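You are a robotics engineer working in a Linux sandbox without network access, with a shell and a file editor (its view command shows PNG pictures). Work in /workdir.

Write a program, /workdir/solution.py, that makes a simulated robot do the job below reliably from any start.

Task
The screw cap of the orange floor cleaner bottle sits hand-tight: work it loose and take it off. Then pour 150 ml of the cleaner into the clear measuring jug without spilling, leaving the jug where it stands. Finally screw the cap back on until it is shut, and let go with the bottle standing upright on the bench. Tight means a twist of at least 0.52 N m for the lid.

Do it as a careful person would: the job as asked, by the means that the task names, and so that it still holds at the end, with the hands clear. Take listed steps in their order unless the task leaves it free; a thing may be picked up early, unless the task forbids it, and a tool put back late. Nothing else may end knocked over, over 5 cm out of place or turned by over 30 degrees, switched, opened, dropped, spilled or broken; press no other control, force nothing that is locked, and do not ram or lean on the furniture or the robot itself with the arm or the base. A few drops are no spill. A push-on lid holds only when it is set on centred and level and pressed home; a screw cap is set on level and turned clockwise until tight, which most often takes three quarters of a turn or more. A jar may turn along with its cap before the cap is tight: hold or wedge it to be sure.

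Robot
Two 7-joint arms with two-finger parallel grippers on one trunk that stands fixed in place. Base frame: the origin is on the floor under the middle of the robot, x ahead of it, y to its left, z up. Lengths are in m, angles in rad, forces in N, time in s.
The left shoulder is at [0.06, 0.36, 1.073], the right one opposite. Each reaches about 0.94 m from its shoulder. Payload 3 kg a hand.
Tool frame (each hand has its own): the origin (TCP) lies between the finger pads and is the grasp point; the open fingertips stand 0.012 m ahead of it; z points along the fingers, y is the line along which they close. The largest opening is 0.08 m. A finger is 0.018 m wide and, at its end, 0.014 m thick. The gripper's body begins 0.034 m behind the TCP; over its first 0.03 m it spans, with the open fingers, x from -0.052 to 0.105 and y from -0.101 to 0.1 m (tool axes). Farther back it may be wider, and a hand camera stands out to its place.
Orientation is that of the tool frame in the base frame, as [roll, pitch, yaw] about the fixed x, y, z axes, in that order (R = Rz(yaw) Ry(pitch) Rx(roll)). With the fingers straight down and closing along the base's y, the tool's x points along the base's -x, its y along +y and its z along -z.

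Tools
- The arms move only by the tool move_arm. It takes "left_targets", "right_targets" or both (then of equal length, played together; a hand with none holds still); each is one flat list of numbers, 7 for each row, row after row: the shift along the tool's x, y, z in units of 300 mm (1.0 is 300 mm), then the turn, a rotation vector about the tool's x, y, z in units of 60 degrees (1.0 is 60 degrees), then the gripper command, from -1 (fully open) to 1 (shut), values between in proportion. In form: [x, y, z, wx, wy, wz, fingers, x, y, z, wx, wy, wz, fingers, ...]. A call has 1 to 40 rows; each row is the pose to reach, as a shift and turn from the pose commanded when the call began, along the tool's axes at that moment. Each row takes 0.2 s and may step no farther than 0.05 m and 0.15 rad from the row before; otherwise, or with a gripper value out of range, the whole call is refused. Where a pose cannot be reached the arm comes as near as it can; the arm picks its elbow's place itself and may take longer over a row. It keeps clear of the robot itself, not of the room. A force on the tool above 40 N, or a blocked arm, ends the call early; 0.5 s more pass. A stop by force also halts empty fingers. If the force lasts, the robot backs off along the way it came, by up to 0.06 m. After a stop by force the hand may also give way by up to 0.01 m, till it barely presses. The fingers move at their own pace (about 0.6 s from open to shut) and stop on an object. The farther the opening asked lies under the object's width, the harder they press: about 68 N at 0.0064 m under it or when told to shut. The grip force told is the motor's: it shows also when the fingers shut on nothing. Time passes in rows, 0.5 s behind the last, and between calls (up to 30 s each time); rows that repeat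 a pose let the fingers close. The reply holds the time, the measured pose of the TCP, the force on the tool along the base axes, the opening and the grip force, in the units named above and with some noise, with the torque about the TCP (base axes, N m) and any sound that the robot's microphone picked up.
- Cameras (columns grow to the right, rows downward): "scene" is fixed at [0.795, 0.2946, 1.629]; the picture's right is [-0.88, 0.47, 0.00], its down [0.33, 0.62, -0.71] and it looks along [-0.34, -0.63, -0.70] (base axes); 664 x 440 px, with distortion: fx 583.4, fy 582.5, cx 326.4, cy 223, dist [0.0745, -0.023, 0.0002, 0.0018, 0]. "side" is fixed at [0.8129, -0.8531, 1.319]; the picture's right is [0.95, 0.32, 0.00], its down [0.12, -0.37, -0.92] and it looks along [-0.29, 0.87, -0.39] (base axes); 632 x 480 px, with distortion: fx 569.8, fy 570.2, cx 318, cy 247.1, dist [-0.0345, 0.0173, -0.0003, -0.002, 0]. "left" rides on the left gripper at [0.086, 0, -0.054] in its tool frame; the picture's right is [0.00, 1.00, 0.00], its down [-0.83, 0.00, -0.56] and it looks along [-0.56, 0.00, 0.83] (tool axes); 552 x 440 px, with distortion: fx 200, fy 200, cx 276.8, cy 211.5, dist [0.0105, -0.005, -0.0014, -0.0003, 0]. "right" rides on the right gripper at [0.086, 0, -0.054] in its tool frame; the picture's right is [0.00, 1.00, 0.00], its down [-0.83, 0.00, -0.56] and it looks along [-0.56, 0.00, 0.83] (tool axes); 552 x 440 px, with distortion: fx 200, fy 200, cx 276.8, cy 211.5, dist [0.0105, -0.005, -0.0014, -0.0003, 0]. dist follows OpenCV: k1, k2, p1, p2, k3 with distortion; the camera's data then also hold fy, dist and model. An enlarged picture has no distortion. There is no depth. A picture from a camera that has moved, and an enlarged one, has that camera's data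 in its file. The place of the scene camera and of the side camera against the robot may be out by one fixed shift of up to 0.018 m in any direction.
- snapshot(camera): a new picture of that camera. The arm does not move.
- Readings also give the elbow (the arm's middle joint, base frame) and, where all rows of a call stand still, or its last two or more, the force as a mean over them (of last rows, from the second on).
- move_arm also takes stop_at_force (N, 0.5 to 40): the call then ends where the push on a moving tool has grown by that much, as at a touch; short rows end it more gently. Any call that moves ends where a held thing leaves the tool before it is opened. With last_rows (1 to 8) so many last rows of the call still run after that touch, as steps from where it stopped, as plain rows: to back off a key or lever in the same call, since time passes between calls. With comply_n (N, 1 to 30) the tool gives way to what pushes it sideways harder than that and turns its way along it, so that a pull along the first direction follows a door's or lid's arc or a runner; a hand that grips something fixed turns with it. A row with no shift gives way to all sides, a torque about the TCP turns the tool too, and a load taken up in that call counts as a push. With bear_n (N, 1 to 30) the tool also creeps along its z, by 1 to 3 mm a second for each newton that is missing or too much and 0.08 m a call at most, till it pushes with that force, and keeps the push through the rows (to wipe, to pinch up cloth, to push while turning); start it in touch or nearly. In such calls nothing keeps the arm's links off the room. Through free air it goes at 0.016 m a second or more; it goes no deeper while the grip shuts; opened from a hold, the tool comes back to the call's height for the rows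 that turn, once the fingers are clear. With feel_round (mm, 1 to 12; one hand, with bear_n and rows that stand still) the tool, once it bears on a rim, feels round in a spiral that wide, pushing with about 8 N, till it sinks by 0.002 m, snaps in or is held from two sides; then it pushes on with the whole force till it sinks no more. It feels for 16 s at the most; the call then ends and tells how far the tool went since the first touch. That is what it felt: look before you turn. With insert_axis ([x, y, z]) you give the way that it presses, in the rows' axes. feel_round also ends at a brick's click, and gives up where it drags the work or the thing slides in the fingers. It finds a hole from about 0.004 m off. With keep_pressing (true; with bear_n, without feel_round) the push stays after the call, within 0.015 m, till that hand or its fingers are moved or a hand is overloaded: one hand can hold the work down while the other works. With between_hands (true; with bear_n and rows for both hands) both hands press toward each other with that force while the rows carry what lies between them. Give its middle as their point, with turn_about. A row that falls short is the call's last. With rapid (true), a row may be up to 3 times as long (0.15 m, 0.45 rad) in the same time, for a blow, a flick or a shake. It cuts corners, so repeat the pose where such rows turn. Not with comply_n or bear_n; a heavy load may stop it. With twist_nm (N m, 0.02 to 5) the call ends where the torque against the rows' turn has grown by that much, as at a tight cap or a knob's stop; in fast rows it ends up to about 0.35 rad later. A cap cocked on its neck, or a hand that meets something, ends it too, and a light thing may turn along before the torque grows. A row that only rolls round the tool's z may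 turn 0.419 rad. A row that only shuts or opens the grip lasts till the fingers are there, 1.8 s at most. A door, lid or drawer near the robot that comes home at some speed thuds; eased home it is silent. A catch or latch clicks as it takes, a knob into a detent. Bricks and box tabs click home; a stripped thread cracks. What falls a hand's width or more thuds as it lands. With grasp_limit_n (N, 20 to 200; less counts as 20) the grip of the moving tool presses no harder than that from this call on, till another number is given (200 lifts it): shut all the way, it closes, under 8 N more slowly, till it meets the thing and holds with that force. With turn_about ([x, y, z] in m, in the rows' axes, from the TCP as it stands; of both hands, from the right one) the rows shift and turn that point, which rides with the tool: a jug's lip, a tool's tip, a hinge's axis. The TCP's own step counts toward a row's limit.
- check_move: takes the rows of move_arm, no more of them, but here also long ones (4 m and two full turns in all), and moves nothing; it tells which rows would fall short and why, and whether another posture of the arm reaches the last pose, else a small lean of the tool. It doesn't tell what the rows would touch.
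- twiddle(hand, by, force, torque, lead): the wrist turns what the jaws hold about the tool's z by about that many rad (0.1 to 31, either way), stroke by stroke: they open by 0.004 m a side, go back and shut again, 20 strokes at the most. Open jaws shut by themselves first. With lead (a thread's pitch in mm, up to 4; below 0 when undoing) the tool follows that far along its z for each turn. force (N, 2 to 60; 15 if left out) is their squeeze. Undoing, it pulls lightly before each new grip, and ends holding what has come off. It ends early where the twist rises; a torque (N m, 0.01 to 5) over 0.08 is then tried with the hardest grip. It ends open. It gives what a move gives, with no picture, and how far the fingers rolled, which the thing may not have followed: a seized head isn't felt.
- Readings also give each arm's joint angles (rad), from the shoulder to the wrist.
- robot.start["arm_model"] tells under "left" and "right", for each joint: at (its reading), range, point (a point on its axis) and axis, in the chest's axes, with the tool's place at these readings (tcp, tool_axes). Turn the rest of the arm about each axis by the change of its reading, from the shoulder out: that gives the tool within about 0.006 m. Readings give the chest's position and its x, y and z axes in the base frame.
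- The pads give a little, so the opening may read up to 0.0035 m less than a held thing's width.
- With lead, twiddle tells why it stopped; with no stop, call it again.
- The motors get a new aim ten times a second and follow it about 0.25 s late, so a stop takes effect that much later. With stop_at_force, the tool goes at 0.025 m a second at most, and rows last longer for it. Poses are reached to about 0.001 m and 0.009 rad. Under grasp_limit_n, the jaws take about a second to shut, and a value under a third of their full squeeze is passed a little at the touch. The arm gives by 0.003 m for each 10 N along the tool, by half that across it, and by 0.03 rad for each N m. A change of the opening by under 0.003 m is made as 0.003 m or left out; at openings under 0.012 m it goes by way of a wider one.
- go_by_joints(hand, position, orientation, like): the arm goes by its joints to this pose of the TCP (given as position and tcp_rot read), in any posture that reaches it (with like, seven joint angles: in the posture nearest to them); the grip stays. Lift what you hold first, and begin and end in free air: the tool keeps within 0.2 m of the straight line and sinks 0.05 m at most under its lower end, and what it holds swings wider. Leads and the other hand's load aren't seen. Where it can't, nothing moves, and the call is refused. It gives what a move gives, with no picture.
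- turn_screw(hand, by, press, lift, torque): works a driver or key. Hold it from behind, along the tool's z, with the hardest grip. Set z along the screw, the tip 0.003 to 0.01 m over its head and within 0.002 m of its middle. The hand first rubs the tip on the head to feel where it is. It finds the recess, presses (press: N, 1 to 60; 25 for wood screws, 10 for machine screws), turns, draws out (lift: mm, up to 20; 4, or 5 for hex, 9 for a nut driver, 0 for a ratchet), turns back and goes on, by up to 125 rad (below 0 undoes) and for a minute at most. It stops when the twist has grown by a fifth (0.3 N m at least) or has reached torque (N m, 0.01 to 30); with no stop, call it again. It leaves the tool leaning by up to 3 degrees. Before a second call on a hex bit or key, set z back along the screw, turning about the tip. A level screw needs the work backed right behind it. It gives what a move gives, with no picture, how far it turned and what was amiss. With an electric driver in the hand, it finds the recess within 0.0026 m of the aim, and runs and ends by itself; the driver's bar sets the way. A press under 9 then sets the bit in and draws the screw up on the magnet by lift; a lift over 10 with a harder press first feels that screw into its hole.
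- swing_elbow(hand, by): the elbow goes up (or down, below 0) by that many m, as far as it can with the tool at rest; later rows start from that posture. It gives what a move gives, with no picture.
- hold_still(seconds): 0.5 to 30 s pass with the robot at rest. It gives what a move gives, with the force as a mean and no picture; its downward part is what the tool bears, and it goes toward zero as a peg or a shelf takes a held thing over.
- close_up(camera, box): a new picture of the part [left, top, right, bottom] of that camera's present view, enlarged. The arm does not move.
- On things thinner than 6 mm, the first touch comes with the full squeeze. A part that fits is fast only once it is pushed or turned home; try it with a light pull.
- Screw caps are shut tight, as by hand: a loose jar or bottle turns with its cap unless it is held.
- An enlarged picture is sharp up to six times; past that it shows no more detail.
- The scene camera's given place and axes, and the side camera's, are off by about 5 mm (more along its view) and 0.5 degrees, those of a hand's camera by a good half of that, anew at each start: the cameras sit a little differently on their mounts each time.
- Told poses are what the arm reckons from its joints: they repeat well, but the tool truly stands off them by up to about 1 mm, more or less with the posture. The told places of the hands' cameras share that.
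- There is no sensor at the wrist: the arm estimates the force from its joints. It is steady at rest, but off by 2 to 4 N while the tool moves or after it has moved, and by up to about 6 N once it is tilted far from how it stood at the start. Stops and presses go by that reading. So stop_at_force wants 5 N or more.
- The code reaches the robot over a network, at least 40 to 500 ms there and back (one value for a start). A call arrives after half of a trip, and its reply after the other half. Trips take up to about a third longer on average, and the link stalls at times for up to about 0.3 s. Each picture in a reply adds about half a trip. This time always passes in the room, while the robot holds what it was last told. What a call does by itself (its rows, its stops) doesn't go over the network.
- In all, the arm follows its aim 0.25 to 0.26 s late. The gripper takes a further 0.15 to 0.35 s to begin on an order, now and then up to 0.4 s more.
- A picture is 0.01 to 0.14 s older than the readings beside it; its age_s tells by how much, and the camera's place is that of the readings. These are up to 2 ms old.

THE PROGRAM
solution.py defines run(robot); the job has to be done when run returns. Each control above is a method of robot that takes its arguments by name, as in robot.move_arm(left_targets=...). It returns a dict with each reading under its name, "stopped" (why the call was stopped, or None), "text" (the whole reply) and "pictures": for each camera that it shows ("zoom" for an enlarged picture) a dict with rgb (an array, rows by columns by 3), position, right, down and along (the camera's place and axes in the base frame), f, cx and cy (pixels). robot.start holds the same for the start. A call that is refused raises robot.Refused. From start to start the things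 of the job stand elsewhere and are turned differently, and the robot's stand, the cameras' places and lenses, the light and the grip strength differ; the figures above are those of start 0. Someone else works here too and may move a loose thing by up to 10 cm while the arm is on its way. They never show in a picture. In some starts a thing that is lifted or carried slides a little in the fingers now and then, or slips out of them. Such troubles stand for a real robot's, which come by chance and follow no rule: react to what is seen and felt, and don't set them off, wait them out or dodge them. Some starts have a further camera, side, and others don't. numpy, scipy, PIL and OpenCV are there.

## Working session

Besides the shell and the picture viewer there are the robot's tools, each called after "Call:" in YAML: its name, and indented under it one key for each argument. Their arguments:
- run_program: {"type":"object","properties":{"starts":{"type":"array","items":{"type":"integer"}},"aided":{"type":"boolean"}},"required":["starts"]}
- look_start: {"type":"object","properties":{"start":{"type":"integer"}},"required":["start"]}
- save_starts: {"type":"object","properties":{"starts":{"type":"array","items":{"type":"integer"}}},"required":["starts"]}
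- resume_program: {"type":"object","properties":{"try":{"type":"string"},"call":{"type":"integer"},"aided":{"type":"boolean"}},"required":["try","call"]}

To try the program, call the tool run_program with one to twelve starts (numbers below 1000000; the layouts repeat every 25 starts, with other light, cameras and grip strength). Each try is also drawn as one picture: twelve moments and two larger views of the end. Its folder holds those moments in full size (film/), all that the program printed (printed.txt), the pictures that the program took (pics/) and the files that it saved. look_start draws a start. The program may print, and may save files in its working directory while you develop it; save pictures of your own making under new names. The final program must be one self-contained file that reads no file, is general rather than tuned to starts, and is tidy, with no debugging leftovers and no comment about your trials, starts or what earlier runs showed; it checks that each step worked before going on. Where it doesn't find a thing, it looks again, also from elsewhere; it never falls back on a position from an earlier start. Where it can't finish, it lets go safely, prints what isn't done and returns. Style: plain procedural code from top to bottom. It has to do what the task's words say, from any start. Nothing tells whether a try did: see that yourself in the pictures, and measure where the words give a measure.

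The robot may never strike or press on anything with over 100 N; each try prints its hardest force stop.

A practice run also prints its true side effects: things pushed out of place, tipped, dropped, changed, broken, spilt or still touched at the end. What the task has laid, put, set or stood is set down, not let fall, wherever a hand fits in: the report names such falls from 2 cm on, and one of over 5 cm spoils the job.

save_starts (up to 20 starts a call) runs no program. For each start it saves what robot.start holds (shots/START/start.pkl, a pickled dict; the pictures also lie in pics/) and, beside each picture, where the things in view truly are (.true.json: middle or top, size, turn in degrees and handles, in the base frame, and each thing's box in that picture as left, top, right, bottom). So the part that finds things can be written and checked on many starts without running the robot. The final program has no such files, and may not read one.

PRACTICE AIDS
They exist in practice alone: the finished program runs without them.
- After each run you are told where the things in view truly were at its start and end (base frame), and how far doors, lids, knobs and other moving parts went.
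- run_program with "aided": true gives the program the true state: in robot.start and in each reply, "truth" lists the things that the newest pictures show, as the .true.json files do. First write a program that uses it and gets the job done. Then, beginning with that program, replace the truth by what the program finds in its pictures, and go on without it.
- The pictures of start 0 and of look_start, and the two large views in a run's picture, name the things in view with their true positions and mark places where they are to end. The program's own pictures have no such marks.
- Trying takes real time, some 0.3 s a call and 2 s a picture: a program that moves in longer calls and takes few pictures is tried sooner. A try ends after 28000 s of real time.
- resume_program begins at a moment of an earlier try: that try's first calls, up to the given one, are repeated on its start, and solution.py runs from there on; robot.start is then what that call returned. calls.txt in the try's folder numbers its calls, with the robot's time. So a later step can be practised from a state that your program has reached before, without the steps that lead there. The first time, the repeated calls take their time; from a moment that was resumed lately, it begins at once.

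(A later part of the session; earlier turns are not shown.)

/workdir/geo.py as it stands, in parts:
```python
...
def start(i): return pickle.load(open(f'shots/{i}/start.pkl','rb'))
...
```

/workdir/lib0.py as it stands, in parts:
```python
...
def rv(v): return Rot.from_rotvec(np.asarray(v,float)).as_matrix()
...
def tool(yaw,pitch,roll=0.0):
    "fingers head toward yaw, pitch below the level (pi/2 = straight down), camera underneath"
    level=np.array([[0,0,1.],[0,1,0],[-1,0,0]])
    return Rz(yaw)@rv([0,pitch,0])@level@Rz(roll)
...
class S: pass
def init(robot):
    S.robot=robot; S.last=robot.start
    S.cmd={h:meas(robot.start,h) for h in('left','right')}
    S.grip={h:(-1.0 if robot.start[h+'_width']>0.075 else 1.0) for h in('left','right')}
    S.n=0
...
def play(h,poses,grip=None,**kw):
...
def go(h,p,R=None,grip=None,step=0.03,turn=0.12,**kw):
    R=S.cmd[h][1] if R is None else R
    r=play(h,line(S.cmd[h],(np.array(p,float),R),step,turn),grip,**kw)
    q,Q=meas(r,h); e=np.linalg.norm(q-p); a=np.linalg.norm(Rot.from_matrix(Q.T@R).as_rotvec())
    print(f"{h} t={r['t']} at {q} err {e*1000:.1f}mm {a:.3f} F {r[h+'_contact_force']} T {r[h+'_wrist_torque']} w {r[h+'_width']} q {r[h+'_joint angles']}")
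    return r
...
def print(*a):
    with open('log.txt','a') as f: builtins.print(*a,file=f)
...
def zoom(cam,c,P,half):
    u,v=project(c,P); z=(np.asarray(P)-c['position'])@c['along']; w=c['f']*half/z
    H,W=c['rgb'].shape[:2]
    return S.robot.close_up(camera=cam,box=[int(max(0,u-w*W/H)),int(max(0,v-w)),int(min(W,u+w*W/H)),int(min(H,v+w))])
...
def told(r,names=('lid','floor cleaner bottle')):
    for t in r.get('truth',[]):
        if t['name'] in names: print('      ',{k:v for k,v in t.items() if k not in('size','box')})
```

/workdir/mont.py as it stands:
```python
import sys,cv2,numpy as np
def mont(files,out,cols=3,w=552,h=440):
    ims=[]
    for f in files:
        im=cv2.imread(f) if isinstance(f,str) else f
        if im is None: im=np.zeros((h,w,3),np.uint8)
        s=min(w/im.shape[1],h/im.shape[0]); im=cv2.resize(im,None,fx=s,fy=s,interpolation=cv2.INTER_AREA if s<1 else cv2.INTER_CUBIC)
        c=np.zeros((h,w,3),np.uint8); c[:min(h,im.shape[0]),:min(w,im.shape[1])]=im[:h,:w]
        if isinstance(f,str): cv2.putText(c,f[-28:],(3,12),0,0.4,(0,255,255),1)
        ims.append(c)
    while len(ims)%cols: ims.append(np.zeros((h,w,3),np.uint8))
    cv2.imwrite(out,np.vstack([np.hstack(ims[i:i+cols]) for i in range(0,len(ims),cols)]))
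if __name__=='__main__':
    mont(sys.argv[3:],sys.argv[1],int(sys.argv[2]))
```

```bash
cd /workdir; d=$(ls -d runs/* | tail -1); echo $d; cat $d/log.txt | cut -c1-330; ls $d/pics/*.png; python3 mont.py v/a.png 5 $(ls $d/pics/*.png | tail -13)
```

```text
runs/006_start10
left t=62.5 at [0.6963 0.1052 1.0613] err 0.5mm 0.000 F [-0.3, 1.1, 0.2] T [-0.07, -0.07, -0.1] w 0.0381 q [0.442, 0.445, -0.079, 1.475, 0.045, 1.232, 1.724]
left t=68.2 at [0.6594 0.3006 1.1204] err 0.9mm 0.007 F [-1.9, 1.8, -0.7] T [-0.42, -0.43, -0.08] w 0.0381 q [0.024, 0.056, -0.014, 1.927, 0.403, 1.047, -1.368]
    70.7 None {'position': [0.6907, 0.0831, 0.8899], 'tcp_rot': [-3.138, 1.433, -1.827], 'contact_force': [-1.8, -1.0, -4.1], 'mean force': [-1.77, -0.98, -4.04], 'wrist_torque': [0.56, -0.02, -0.24], 'width': 0.0588, 'grasp_force': 62.9, 'joint angles': [0.024, 0.915, 0.571, 1.604, 1.813, 0.733, -2.651]} []
right t=72.5 at [0.6905 0.0835 0.9398] err 0.4mm 0.005 F [-1.6, -1.8, -8.0] T [0.49, -0.14, -0.32] w 0.0588 q [0.009, 0.812, 0.59, 1.648, 1.808, 0.71, -2.581]
    75.1 None {'position': [0.6907, 0.0834, 0.9397], 'tcp_rot': [-3.131, 1.429, -1.82], 'contact_force': [-1.7, -1.8, -8.1], 'mean force': [-1.62, -1.81, -8.06], 'wrist_torque': [0.5, -0.14, -0.32], 'width': 0.0588, 'grasp_force': 63.2, 'joint angles': [0.009, 0.812, 0.59, 1.646, 1.808, 0.71, -2.581]} []
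       {'name': 'floor cleaner bottle', 'centre': [0.697, 0.105, 0.934], 'yaw': -105.0, 'tilt': 0, 'foot_top_z': [0.81, 1.058]}
       {'name': 'lid', 'centre': [0.66, 0.299, 1.118], 'yaw': -171.0, 'tilt': 22, 'foot_top_z': [1.098, 1.138]}
right t=76.7 at [0.6903 0.0831 1.0698] err 0.5mm 0.004 F [-1.3, -1.1, -8.7] T [0.58, -0.13, -0.32] w 0.0588 q [-0.014, 0.576, 0.625, 1.689, 1.745, 0.674, -2.339]
right t=79.6 at [ 0.6714 -0.2745  1.0675] err 1.7mm 0.004 F [-1.0, -0.2, -9.0] T [0.45, -0.05, -0.21] w 0.0588 q [-0.515, 0.298, 0.374, 2.035, 1.456, 1.328, -2.3]
right t=82.6 at [ 0.6223 -0.2612  0.966 ] err 0.8mm 0.007 F [-0.4, -1.4, -7.7] T [0.56, -0.19, -0.05] w 0.0588 q [-0.532, 0.438, 0.379, 2.133, 1.408, 1.363, -1.831]
left t=85.8 at [ 0.74   -0.0206  0.9504] err 0.7mm 0.006 F [-0.6, 3.4, 0.6] T [-0.22, -0.16, -0.04] w 0.0381 q [0.284, 0.747, 0.211, 1.389, 0.435, 0.805, -1.346]
right t=87.8 at [ 0.637  -0.2659  0.9235] err 0.6mm 0.006 F [-0.8, -2.2, -6.4] T [0.25, -0.29, -0.22] w 0.0588 q [-0.51, 0.583, 0.353, 2.035, 1.372, 1.365, -1.658]
    89.4 None {'position': [0.637, -0.266, 0.9234], 'tcp_rot': [1.682, 0.66, 3.056], 'contact_force': [-0.5, -1.3, -6.5], 'mean force': [-0.48, -1.33, -6.52], 'wrist_torque': [0.26, -0.27, -0.2], 'width': 0.0588, 'grasp_force': 62.5, 'joint angles': [-0.51, 0.583, 0.353, 2.035, 1.372, 1.365, -1.658]} []
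       {'name': 'floor cleaner bottle', 'centre': [0.638, -0.243, 0.92], 'yaw': -105.0, 'tilt': 52, 'foot_top_z': [0.819, 1.021]}
       {'name': 'measuring jug', 'centre': [0.763, -0.276, 0.832], 'yaw': 123.0, 'tilt': 0, 'foot_top_z': [0.76, 0.905], 'handles': [[0.719, -0.209, 0.84]]}
right t=90.5 at [ 0.6343 -0.2653  0.9252] err 0.6mm 0.005 F [-1.5, -0.2, -6.9] T [0.27, -0.27, -0.28] w 0.0588 q [-0.513, 0.581, 0.353, 2.042, 1.374, 1.377, -1.613]
    92.0 None {'position': [0.6343, -0.2652, 0.9251], 'tcp_rot': [1.663, 0.609, 3.046], 'contact_force': [-1.5, -0.2, -6.9], 'mean force': [-1.52, -0.21, -6.91], 'wrist_torque': [0.27, -0.27, -0.28], 'width': 0.0588, 'grasp_force': 63.1, 'joint angles': [-0.513, 0.581, 0.353, 2.042, 1.374, 1.377, -1.613]} []
       {'name': 'floor cleaner bottle', 'centre': [0.636, -0.242, 0.922], 'yaw': -105.0, 'tilt': 55, 'foot_top_z': [0.825, 1.019]}
       {'name': 'measuring jug', 'centre': [0.763, -0.276, 0.832], 'yaw': 123.0, 'tilt': 0, 'foot_top_z': [0.76, 0.905], 'handles': [[0.719, -0.209, 0.84]]}
right t=93.1 at [ 0.6318 -0.2643  0.9271] err 0.8mm 0.006 F [-0.4, -2.8, -7.4] T [0.46, -0.34, -0.2] w 0.0588 q [-0.513, 0.572, 0.353, 2.051, 1.374, 1.382, -1.557]
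    94.7 None {'position': [0.632, -0.2646, 0.9267], 'tcp_rot': [1.656, 0.557, 3.041], 'contact_force': [-0.4, -3.0, -7.0], 'mean force': [-0.34, -3.04, -7.07], 'wrist_torque': [0.42, -0.34, -0.15], 'width': 0.0588, 'grasp_force': 62.3, 'joint angles': [-0.513, 0.576, 0.353, 2.049, 1.374, 1.384, -1.56]} []
       {'name': 'floor cleaner bottle', 'centre': [0.633, -0.241, 0.924], 'yaw': -105.0, 'tilt': 58, 'foot_top_z': [0.831, 1.016]}
       {'name': 'measuring jug', 'centre': [0.763, -0.276, 0.832], 'yaw': 123.0, 'tilt': 0, 'foot_top_z': [0.76, 0.905], 'handles': [[0.719, -0.209, 0.84]]}
right t=95.8 at [ 0.6288 -0.2634  0.9289] err 1.4mm 0.006 F [0.0, -1.6, -8.0] T [0.54, -0.32, -0.16] w 0.0588 q [-0.515, 0.567, 0.353, 2.058, 1.377, 1.389, -1.511]
    97.3 None {'position': [0.6289, -0.2635, 0.929], 'tcp_rot': [1.649, 0.506, 3.037], 'contact_force': [-0.2, -1.5, -8.0], 'mean force': [-0.17, -1.56, -8.01], 'wrist_torque': [0.55, -0.32, -0.17], 'width': 0.0588, 'grasp_force': 62.7, 'joint angles': [-0.515, 0.567, 0.353, 2.058, 1.375, 1.389, -1.511]} []
       {'name': 'floor cleaner bottle', 'centre': [0.63, -0.24, 0.926], 'yaw': -105.0, 'tilt': 61, 'foot_top_z': [0.838, 1.014]}
       {'name': 'measuring jug', 'centre': [0.763, -0.276, 0.832], 'yaw': 123.0, 'tilt': 0, 'foot_top_z': [0.76, 0.905], 'handles': [[0.719, -0.209, 0.84]]}
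right t=98.4 at [ 0.6274 -0.263   0.9304] err 0.7mm 0.003 F [-0.9, -1.5, -8.3] T [0.58, -0.2, -0.24] w 0.0588 q [-0.517, 0.565, 0.353, 2.061, 1.377, 1.4, -1.457]
    99.9 None {'position': [0.6275, -0.263, 0.9304], 'tcp_rot': [1.639, 0.452, 3.031], 'contact_force': [-1.0, -1.6, -8.4], 'mean force': [-0.95, -1.6, -8.34], 'wrist_torque': [0.58, -0.2, -0.24], 'width': 0.0588, 'grasp_force': 62.7, 'joint angles': [-0.515, 0.565, 0.353, 2.061, 1.377, 1.4, -1.459]} []
       {'name': 'floor cleaner bottle', 'centre': [0.628, -0.239, 0.928], 'yaw': -105.0, 'tilt': 64, 'foot_top_z': [0.845, 1.01]}
       {'name': 'measuring jug', 'centre': [0.763, -0.276, 0.832], 'yaw': 123.0, 'tilt': 0, 'foot_top_z': [0.76, 0.905], 'handles': [[0.719, -0.209, 0.84]]}
right t=101.0 at [ 0.6261 -0.2627  0.9332] err 0.4mm 0.003 F [0.8, -0.9, -8.7] T [0.54, -0.27, -0.15] w 0.0588 q [-0.518, 0.562, 0.353, 2.065, 1.379, 1.412, -1.403]
    102.6 None {'position': [0.6261, -0.2627, 0.9332], 'tcp_rot': [1.625, 0.398, 3.026], 'contact_force': [0.7, -0.8, -8.6], 'mean force': [0.82, -0.88, -8.67], 'wrist_torque': [0.53, -0.27, -0.16], 'width': 0.0588, 'grasp_force': 62.8, 'joint angles': [-0.518, 0.562, 0.353, 2.065, 1.379, 1.412, -1.405]} []
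       {'name': 'floor cleaner bottle', 'centre': [0.627, -0.239, 0.931], 'yaw': -105.0, 'tilt': 67, 'foot_top_z': [0.854, 1.008]}
       {'name': 'measuring jug', 'centre': [0.763, -0.276, 0.832], 'yaw': 123.0, 'tilt': 0, 'foot_top_z': [0.76, 0.905], 'handles': [[0.719, -0.209, 0.84]]}
right t=103.7 at [ 0.6243 -0.2621  0.9369] err 1.2mm 0.004 F [0.0, -2.1, -8.7] T [0.58, -0.21, -0.21] w 0.0588 q [-0.52, 0.555, 0.354, 2.07, 1.381, 1.419, -1.354]
    105.2 None {'position': [0.6242, -0.262, 0.9367], 'tcp_rot': [1.62, 0.349, 3.025], 'contact_force': [-0.1, -2.1, -8.7], 'mean force': [-0.08, -2.09, -8.71], 'wrist_torque': [0.57, -0.21, -0.21], 'width': 0.0588, 'grasp_force': 62.9, 'joint angles': [-0.52, 0.553, 0.353, 2.07, 1.381, 1.419, -1.356]} []
       {'name': 'floor cleaner bottle', 'centre': [0.625, -0.239, 0.935], 'yaw': -105.0, 'tilt': 70, 'foot_top_z': [0.862, 1.007]}
       {'name': 'measuring jug', 'centre': [0.763, -0.276, 0.832], 'yaw': 123.0, 'tilt': 0, 'foot_top_z': [0.76, 0.905], 'handles': [[0.719, -0.209, 0.84]]}
right t=106.3 at [ 0.623  -0.2617  0.9397] err 1.1mm 0.005 F [-1.0, -1.0, -8.6] T [0.53, -0.28, -0.37] w 0.0588 q [-0.52, 0.548, 0.353, 2.075, 1.382, 1.426, -1.302]
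    107.8 None {'position': [0.6229, -0.2616, 0.9396], 'tcp_rot': [1.615, 0.296, 3.023], 'contact_force': [-1.1, -1.2, -8.5], 'mean force': [-1.08, -1.18, -8.49], 'wrist_torque': [0.53, -0.28, -0.38], 'width': 0.0588, 'grasp_force': 62.6, 'joint angles': [-0.52, 0.548, 0.353, 2.075, 1.382, 1.426, -1.302]} []
       {'name': 'floor cleaner bottle', 'centre': [0.623, -0.238, 0.938], 'yaw': -105.0, 'tilt': 73, 'foot_top_z': [0.871, 1.004]}
       {'name': 'measuring jug', 'centre': [0.763, -0.276, 0.832], 'yaw': 123.0, 'tilt': 0, 'foot_top_z': [0.76, 0.905], 'handles': [[0.719, -0.209, 0.84]]}
right t=108.9 at [ 0.6221 -0.2621  0.9427] err 1.1mm 0.006 F [-0.1, -1.2, -7.8] T [0.42, -0.22, -0.24] w 0.0588 q [-0.524, 0.543, 0.353, 2.077, 1.384, 1.436, -1.251]
    110.5 None {'position': [0.6221, -0.2622, 0.9431], 'tcp_rot': [1.606, 0.242, 3.019], 'contact_force': [-0.4, -0.7, -7.6], 'mean force': [-0.31, -0.74, -7.63], 'wrist_torque': [0.38, -0.22, -0.24], 'width': 0.0588, 'grasp_force': 63.0, 'joint angles': [-0.524, 0.543, 0.353, 2.077, 1.384, 1.436, -1.244]} []
       {'name': 'floor cleaner bottle', 'centre': [0.623, -0.239, 0.941], 'yaw': -105.0, 'tilt': 76, 'foot_top_z': [0.881, 1.002]}
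       {'name': 'measuring jug', 'centre': [0.763, -0.276, 0.832], 'yaw': 123.0, 'tilt': 0, 'foot_top_z': [0.76, 0.905], 'handles': [[0.719, -0.209, 0.84]]}
right t=111.5 at [ 0.6217 -0.2613  0.9457] err 1.1mm 0.007 F [-0.7, -1.0, -8.7] T [0.55, -0.28, -0.2] w 0.0588 q [-0.522, 0.538, 0.354, 2.079, 1.388, 1.442, -1.196]
    113.1 None {'position': [0.6216, -0.2613, 0.9457], 'tcp_rot': [1.6, 0.195, 3.019], 'contact_force': [-0.6, -0.9, -8.5], 'mean force': [-0.62, -0.87, -8.5], 'wrist_torque': [0.53, -0.28, -0.2], 'width': 0.0588, 'grasp_force': 62.6, 'joint angles': [-0.522, 0.538, 0.354, 2.079, 1.386, 1.442, -1.196]} []
       {'name': 'floor cleaner bottle', 'centre': [0.622, -0.238, 0.944], 'yaw': -105.0, 'tilt': 79, 'foot_top_z': [0.89, 0.999]}
       {'name': 'measuring jug', 'centre': [0.763, -0.276, 0.832], 'yaw': 123.0, 'tilt': 0, 'foot_top_z': [0.76, 0.905], 'handles': [[0.719, -0.209, 0.84]]}
[{'name': 'floor cleaner bottle', 'centre': [0.622, -0.238, 0.944], 'size': [0.1, 0.062, 0.248], 'yaw': -105.0, 'tilt': 79, 'foot_top_z': [0.89, 0.999]}, {'name': 'measuring jug', 'centre': [0.763, -0.276, 0.832], 'size': [0.173, 0.12, 0.145], 'yaw': 123.0, 'tilt': 0, 'foot_top_z': [0.76, 0.905], 'handles': [[0.719, -0.209, 0.84
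runs/006_start10/pics/030_left.png
runs/006_start10/pics/031_zoom.png
runs/006_start10/pics/045_left.png
runs/006_start10/pics/048_zoom.png
runs/006_start10/pics/052_zoom.png
runs/006_start10/pics/055_zoom.png
runs/006_start10/pics/059_zoom.png
runs/006_start10/pics/062_zoom.png
runs/006_start10/pics/066_zoom.png
runs/006_start10/pics/069_zoom.png
runs/006_start10/pics/072_zoom.png
runs/006_start10/pics/076_zoom.png
runs/006_start10/pics/079_zoom.png
```

View /workdir/v/a.png

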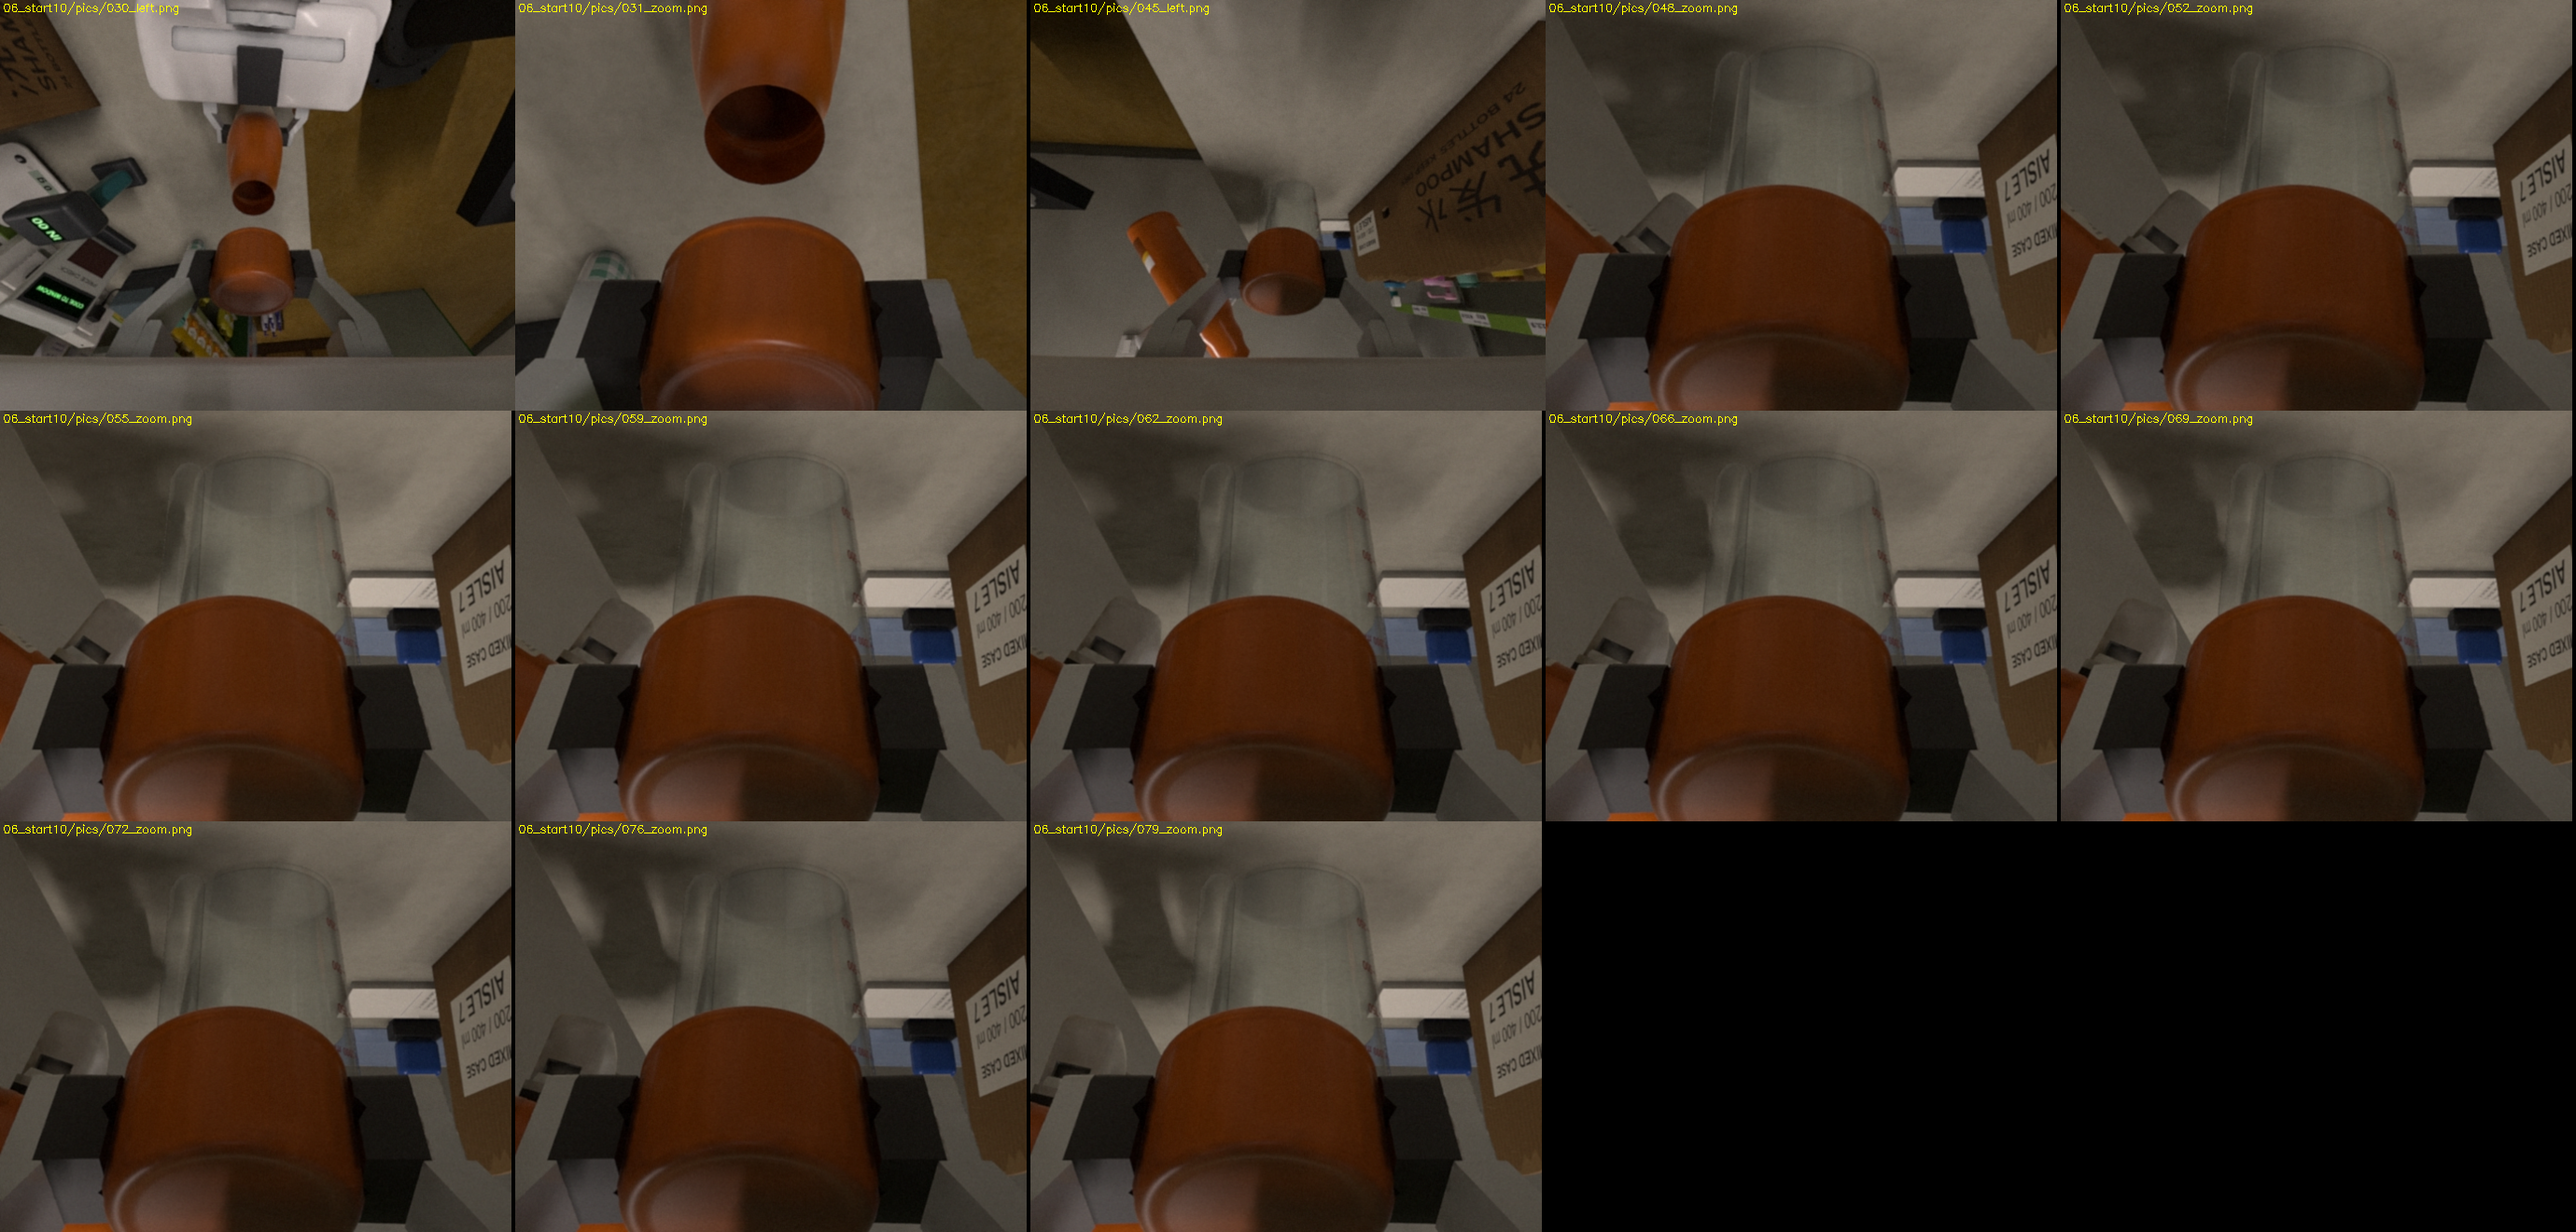

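```bash
cd /workdir; tail -3 runs/006_start10/calls.txt; cat > e4.py <<'E'
def run(robot):
    r=robot.hold_still(seconds=1); robot.start.update(r); init(robot); S.grip['left']=1.0
    j=np.array([0.763,-0.276,0.76])
    yaw=np.radians(75); side=np.array([np.sin(yaw),-np.cos(yaw),0]); ax=np.array([np.cos(yaw),np.sin(yaw),0])
    pr,Rr=S.cmd['right']; L=j+[0,0,0.145+0.046]-0.02*side; lip=Rr.T@(L-pr)
    def at(tilt,L):
        R=rv(ax*np.radians(tilt-79))@Rr; return L-R@lip,R
    go('left',[0.76,-0.05,0.95],tool(-1.57,0.55))
    c=robot.snapshot(camera='left')['pictures']['left']
    for tilt in list(np.arange(80,93,1.5)):
        play('right',[at(tilt,L-[0,0,0.0008*(tilt-79)])])
        for k in range(2):
            r=robot.hold_still(seconds=1); print(tilt,r['t'],r['right_mean force'],r['text'][-60:].replace('\n',' ') if 'sound' in r['text'] else '')
            r=zoom('left',c,j+[0,0,0.08],0.12)
    told(r,('measuring jug','floor cleaner bottle'))
E
cat lib0.py e4.py > solution.py
```

```text
63 111.5 s move_arm
64 113.1 s hold_still
65 113.2 s close_up
```

Call:
resume_program:
  try: "006_start10"
  call: 65
  aided: true

```text
start 10: the program ran to its end; ended at 154 s after 48 calls; force stops 0; side effects: floor cleaner tipped; floor cleaner is still touched; floor cleaner/cap is still touched; picture: runs/007_start10/film.png
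truly, at the start (base frame, m): floor cleaner bottle middle [0.697, 0.105, 0.884], turned -105.0 degrees; measuring jug middle [0.763, -0.276, 0.832], turned 123.0 degrees; lid middle [0.697, 0.105, 0.999], turned -105.0 degrees; returned shampoo flip lid middle [0.915, 0.385, 0.945], turned to -0.0 degrees (shut 0.0, open 150.0)
truly, at the end (base frame, m): floor cleaner bottle middle [0.624, -0.238, 0.962], turned -105.0 degrees; measuring jug middle [0.763, -0.276, 0.832], turned 123.0 degrees; lid middle [0.76, -0.052, 0.949], turned 173.0 degrees; hand scanner middle [0.99, 0.14, 0.844], turned 90.0 degrees; shampoo bottle middle [1.053, -0.03, 0.784], turned -90.0 degrees; shampoo bottle middle [1.061, -0.111, 0.784], turned -87.0 degrees; shampoo bottle middle [1.06, -0.2, 0.788], turned -91.0 degrees; shampoo carton middle [1.1, -0.202, 0.854], turned -90.0 degrees; blue shampoo flip lid middle [1.01, -0.373, 0.95], turned to -0.0 degrees (shut 0.0, open 150.0); shampoo bottle middle [1.06, -0.286, 0.788], turned -90.0 degrees; shampoo bottle middle [1.01, -0.372, 0.855], turned 5.0 degrees; pink shampoo flip lid middle [1.145, -0.03, 0.784], turned to 0.0 degrees (shut 0.0, open 150.0); blue shampoo flip lid middle [1.156, -0.107, 0.781], turned to 0.0 degrees (shut 0.0, open 150.0)
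truly, parts that move: returned shampoo flip lid turns from 0 (shut) to 150 (open) degrees: -0 at the start, -0 to -0 on the way, -0 at the end; blue shampoo flip lid turns from 0 (shut) to 150 (open) degrees: -0 at the start, -0 to -0 on the way, -0 at the end; pink shampoo flip lid turns from 0 (shut) to 150 (open) degrees: 0 at the start, 0 to 0 on the way, 0 at the end; check scale tare button slides from 0 (shut) to 2 (open) mm: -0 at the start, -0 to -0 on the way, -0 at the end; blue shampoo flip lid turns from 0 (shut) to 150 (open) degrees: -0 at the start, -0 to -0 on the way, -0 at the end; blue shampoo flip lid turns from 0 (shut) to 150 (open) degrees: 0 at the start, 0 to 0 on the way, 0 at the end
```

```bash
cd /workdir; d=$(ls -d runs/* | tail -1); echo $d; cat $d/log.txt | cut -c1-230; python3 -c "
from mont import mont; import glob
f=sorted(glob.glob('$d/pics/*zoom.png')); mont(f,'v/a.png',6,330,264)"
```

```text
runs/007_start10
left t=116.3 at [ 0.7602 -0.05    0.9507] err 0.7mm 0.003 F [-1.8, 2.7, -1.7] T [-0.34, -0.25, 0.2] w 0.0381 q [0.061, 0.929, 0.504, 1.281, 0.827, 0.803, -1.799]
80.0 118.8 [-2.03, -0.3, -8.62] 
80.0 120.4 [-2.04, -0.29, -8.63] 
81.5 122.9 [-0.49, 0.53, -9.38] 
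81.5 124.5 [-0.48, 0.52, -9.37] 
83.0 127.0 [-2.0, -0.67, -8.81] 
83.0 128.7 [-2.01, -0.71, -8.82] 
84.5 131.1 [-0.9, -1.56, -8.64] 
84.5 132.8 [-0.93, -1.55, -8.69] 
86.0 135.2 [0.29, -1.54, -8.1] 
86.0 136.8 [0.28, -1.58, -8.1] 
87.5 139.3 [-0.11, -1.21, -8.48] 
87.5 141.0 [-0.11, -1.21, -8.45] 
89.0 143.4 [-0.78, -1.66, -7.1] 
89.0 145.1 [-0.74, -1.67, -7.07] 
90.5 147.5 [-2.0, -1.22, -7.51] 
90.5 149.3 [-1.96, -1.22, -7.52] 
92.0 151.8 [-2.47, -1.07, -8.57] 
92.0 153.4 [-2.52, -1.08, -8.45] 
       {'name': 'floor cleaner bottle', 'centre': [0.624, -0.238, 0.962], 'yaw': -105.0, 'tilt': 92, 'foot_top_z': [0.927, 0.998]}
       {'name': 'measuring jug', 'centre': [0.763, -0.276, 0.832], 'yaw': 123.0, 'tilt': 0, 'foot_top_z': [0.76, 0.905], 'handles': [[0.719, -0.209, 0.84]]}
```

View /workdir/v/a.png

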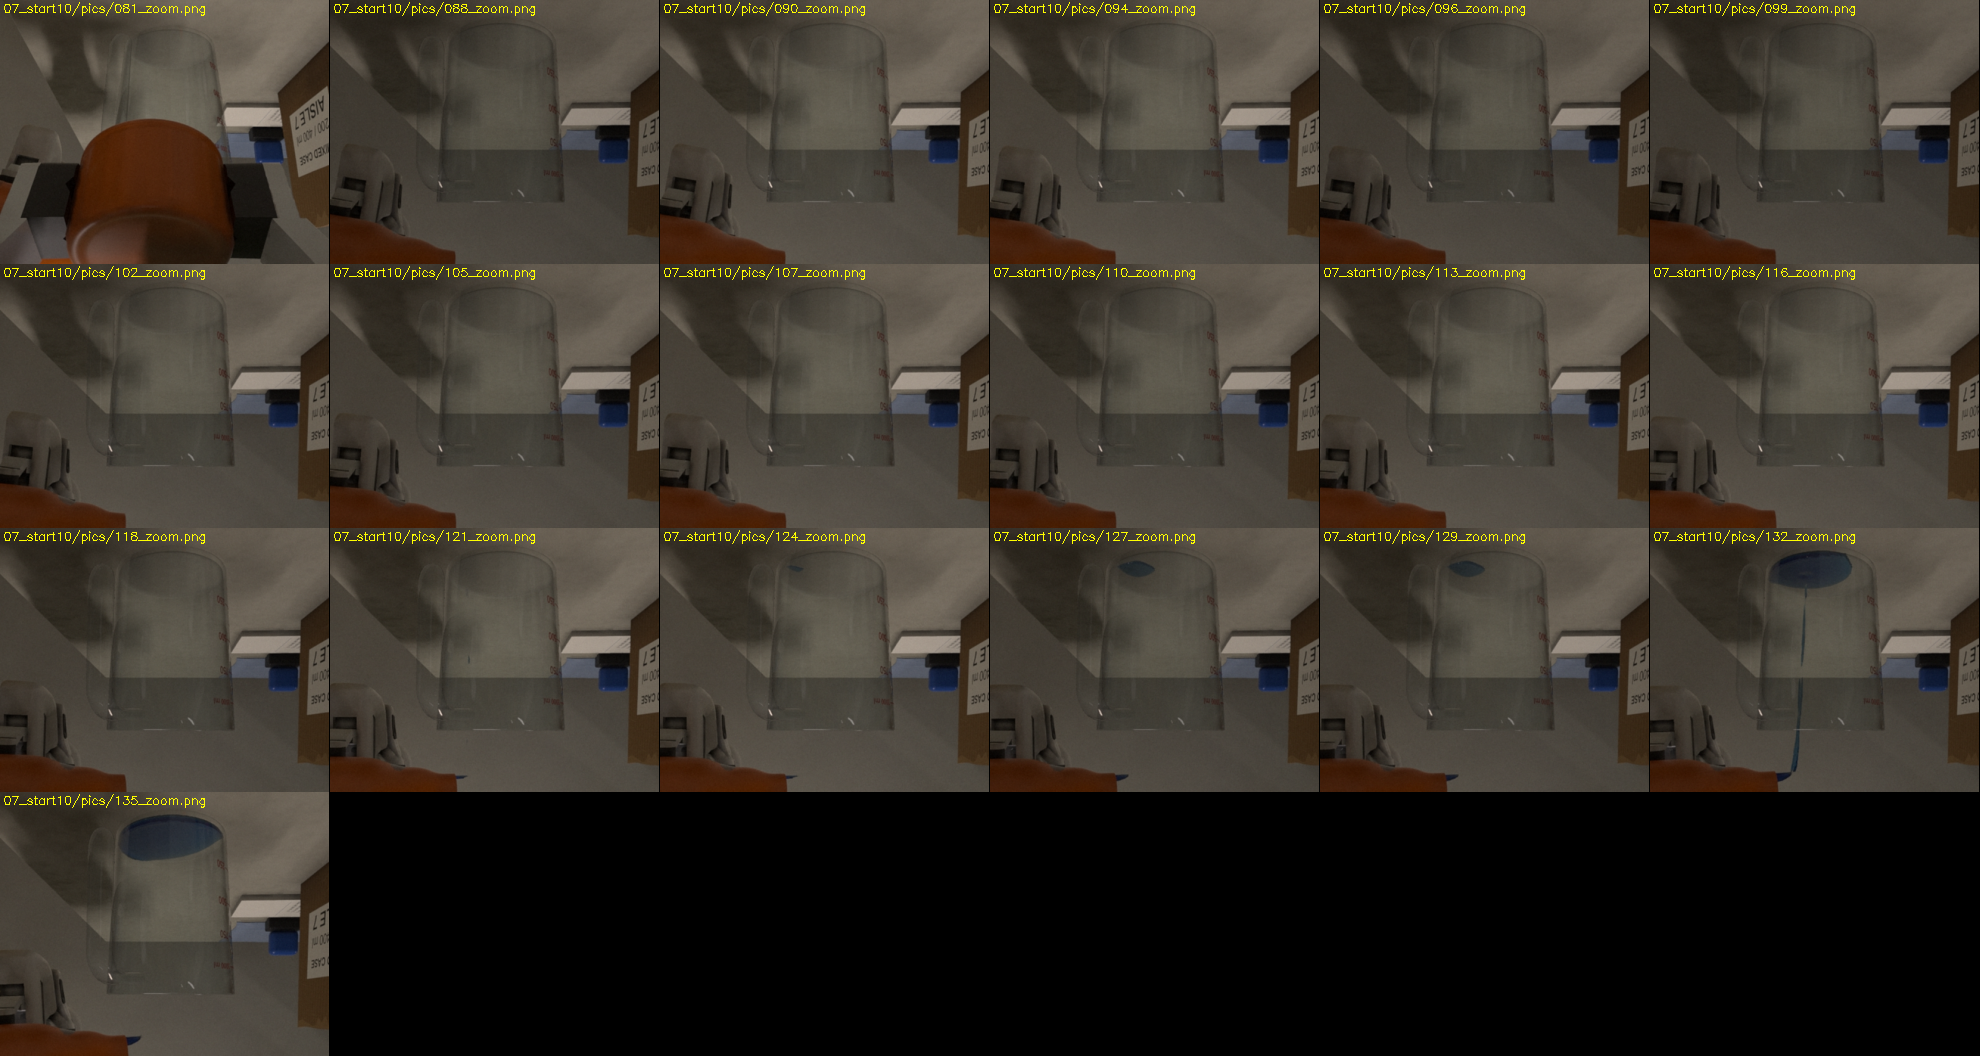

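```bash
cd /workdir; tail -1 runs/007_start10/calls.txt; cat > e5.py <<'E'
def run(robot):
    r=robot.hold_still(seconds=0.5); robot.start.update(r); init(robot); S.grip['left']=1.0
    j=np.array([0.763,-0.276,0.76])
    yaw=np.radians(75); side=np.array([np.sin(yaw),-np.cos(yaw),0]); ax=np.array([np.cos(yaw),np.sin(yaw),0])
    pr,Rr=S.cmd['right']; L=j+[0,0,0.145+0.036]-0.02*side; lip=Rr.T@(L-pr)
    def at(tilt,L):
        R=rv(ax*np.radians(tilt-92))@Rr; return L-R@lip,R
    c=robot.snapshot(camera='left')['pictures']['left']
    for tilt in (None,94,96,98,100):
        if tilt: play('right',[at(tilt,L)])
        for k in range(4):
            r=robot.hold_still(seconds=1 if k<3 else 4); print(tilt,r['t'],r['right_mean force'],r['right_wrist_torque'],r['right_tcp_rot'],[k for k in r if 'sound' in k or 'hear' in k])
            r=zoom('left',c,j+[0,0,0.08],0.12) if k<1 else zoom('left',c,j+[0,0,0.02],0.055)
    play('right',[at(a,L) for a in(95,90,85,80)])
    r=robot.hold_still(seconds=3); print(r['text'])
    zoom('left',c,j+[0,0,0.02],0.055)
    told(r,('measuring jug','floor cleaner bottle'))
E
cat lib0.py e5.py > solution.py
```

```text
113 153.5 s close_up
```

Call:
resume_program:
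  try: "007_start10"
  call: 113
  aided: true

```text
start 10: the program ran to its end; ended at 211 s after 49 calls; force stops 0; side effects: floor cleaner tipped; floor cleaner is still touched; floor cleaner/cap is still touched; picture: runs/008_start10/film.png
truly, at the start (base frame, m): floor cleaner bottle middle [0.697, 0.105, 0.884], turned -105.0 degrees; measuring jug middle [0.763, -0.276, 0.832], turned 123.0 degrees; lid middle [0.697, 0.105, 0.999], turned -105.0 degrees; returned shampoo flip lid middle [0.915, 0.385, 0.945], turned to -0.0 degrees (shut 0.0, open 150.0)
truly, at the end (base frame, m): floor cleaner bottle middle [0.623, -0.238, 0.937], turned -105.0 degrees; measuring jug middle [0.763, -0.276, 0.832], turned 123.0 degrees; lid middle [0.76, -0.052, 0.949], turned 173.0 degrees; hand scanner middle [0.99, 0.14, 0.844], turned 90.0 degrees; shampoo bottle middle [1.053, -0.03, 0.784], turned -90.0 degrees; shampoo bottle middle [1.061, -0.111, 0.784], turned -87.0 degrees; shampoo bottle middle [1.06, -0.2, 0.788], turned -91.0 degrees; shampoo carton middle [1.1, -0.202, 0.854], turned -90.0 degrees; blue shampoo flip lid middle [1.01, -0.373, 0.95], turned to -0.0 degrees (shut 0.0, open 150.0); shampoo bottle middle [1.06, -0.286, 0.788], turned -90.0 degrees; shampoo bottle middle [1.01, -0.372, 0.855], turned 5.0 degrees; pink shampoo flip lid middle [1.145, -0.03, 0.784], turned to 0.0 degrees (shut 0.0, open 150.0); blue shampoo flip lid middle [1.156, -0.107, 0.781], turned to 0.0 degrees (shut 0.0, open 150.0)
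truly, parts that move: returned shampoo flip lid turns from 0 (shut) to 150 (open) degrees: -0 at the start, -0 to -0 on the way, -0 at the end; blue shampoo flip lid turns from 0 (shut) to 150 (open) degrees: -0 at the start, -0 to -0 on the way, -0 at the end; pink shampoo flip lid turns from 0 (shut) to 150 (open) degrees: 0 at the start, 0 to 0 on the way, 0 at the end; blue shampoo flip lid turns from 0 (shut) to 150 (open) degrees: -0 at the start, -0 to -0 on the way, -0 at the end; blue shampoo flip lid turns from 0 (shut) to 150 (open) degrees: 0 at the start, 0 to 0 on the way, 0 at the end
```

```bash
cd /workdir; d=$(ls -d runs/* | tail -1); echo $d; grep -v -e left_ -e elbow -e chest $d/log.txt | cut -c1-230; python3 -c "
from mont import mont; import glob
f=sorted(glob.glob('$d/pics/*zoom.png'))[-21:]; mont(f[:1]+f[3:5]+f[7:10]+f[11:13]+f[15:17]+f[19:],'v/a.png',4,500,400)"
```

```text
runs/008_start10
None 156.2 [-2.54, -1.08, -8.43] [0.51, -0.14, -0.36] [1.564, -0.035, 3.016] []
None 157.9 [-2.54, -1.1, -8.42] [0.51, -0.14, -0.34] [1.564, -0.035, 3.016] []
None 159.6 [-2.55, -1.11, -8.42] [0.5, -0.15, -0.35] [1.564, -0.035, 3.016] []
None 164.2 [-2.56, -1.09, -8.43] [0.51, -0.15, -0.36] [1.564, -0.035, 3.016] []
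94 166.7 [-1.3, -2.34, -7.44] [0.61, 0.02, -0.41] [1.56, -0.066, 3.016] []
94 168.3 [-1.29, -2.35, -7.2] [0.62, 0.03, -0.41] [1.56, -0.066, 3.016] []
94 170.0 [-1.3, -2.35, -7.07] [0.63, 0.03, -0.41] [1.56, -0.066, 3.016] []
94 174.7 [-1.29, -2.33, -6.98] [0.63, 0.03, -0.41] [1.56, -0.066, 3.016] []
96 177.1 [-1.19, -2.16, -6.75] [0.51, 0.05, -0.37] [1.552, -0.103, 3.018] []
96 178.8 [-1.2, -2.14, -6.55] [0.51, 0.05, -0.37] [1.552, -0.103, 3.018] []
96 180.5 [-1.21, -2.15, -6.4] [0.51, 0.05, -0.37] [1.552, -0.103, 3.018] []
96 185.1 [-1.22, -2.14, -6.29] [0.51, 0.05, -0.38] [1.552, -0.103, 3.018] []
98 187.6 [-1.26, -1.35, -6.33] [0.52, 0.05, -0.31] [1.547, -0.136, 3.017] []
98 189.2 [-1.28, -1.36, -6.17] [0.52, 0.05, -0.31] [1.547, -0.136, 3.017] []
98 190.9 [-1.28, -1.42, -6.06] [0.51, 0.05, -0.31] [1.547, -0.136, 3.017] []
98 195.6 [-1.3, -1.44, -6.01] [0.51, 0.06, -0.31] [1.547, -0.136, 3.017] []
100 198.0 [-2.62, -1.97, -6.06] [0.44, 0.06, -0.36] [1.543, -0.171, 3.018] []
100 199.6 [-2.65, -2.0, -5.89] [0.44, 0.06, -0.37] [1.543, -0.171, 3.018] []
100 201.3 [-2.64, -1.99, -5.79] [0.44, 0.06, -0.37] [1.543, -0.171, 3.018] []
100 206.0 [-2.65, -1.99, -5.8] [0.43, 0.06, -0.36] [1.543, -0.171, 3.018] []
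t: 211.0
right_position: [0.6222, -0.2618, 0.9381]
right_tcp_rot: [1.59, 0.176, 3.021]
right_contact_force: [0.4, -1.6, -4.5]
right_mean force: [0.41, -1.57, -4.49]
right_wrist_torque: [0.38, -0.03, 0.0]
right_width: 0.0581
right_grasp_force: 60.2
right_joint angles: [-0.52, 0.564, 0.349, 2.066, 1.381, 1.449, -1.189]
       {'name': 'floor cleaner bottle', 'centre': [0.623, -0.238, 0.937], 'yaw': -105.0, 'tilt': 80, 'foot_top_z': [0.884, 0.99]}
       {'name': 'measuring jug', 'centre': [0.763, -0.276, 0.832], 'yaw': 123.0, 'tilt': 0, 'foot_top_z': [0.76, 0.905], 'handles': [[0.719, -0.209, 0.84]]}
```

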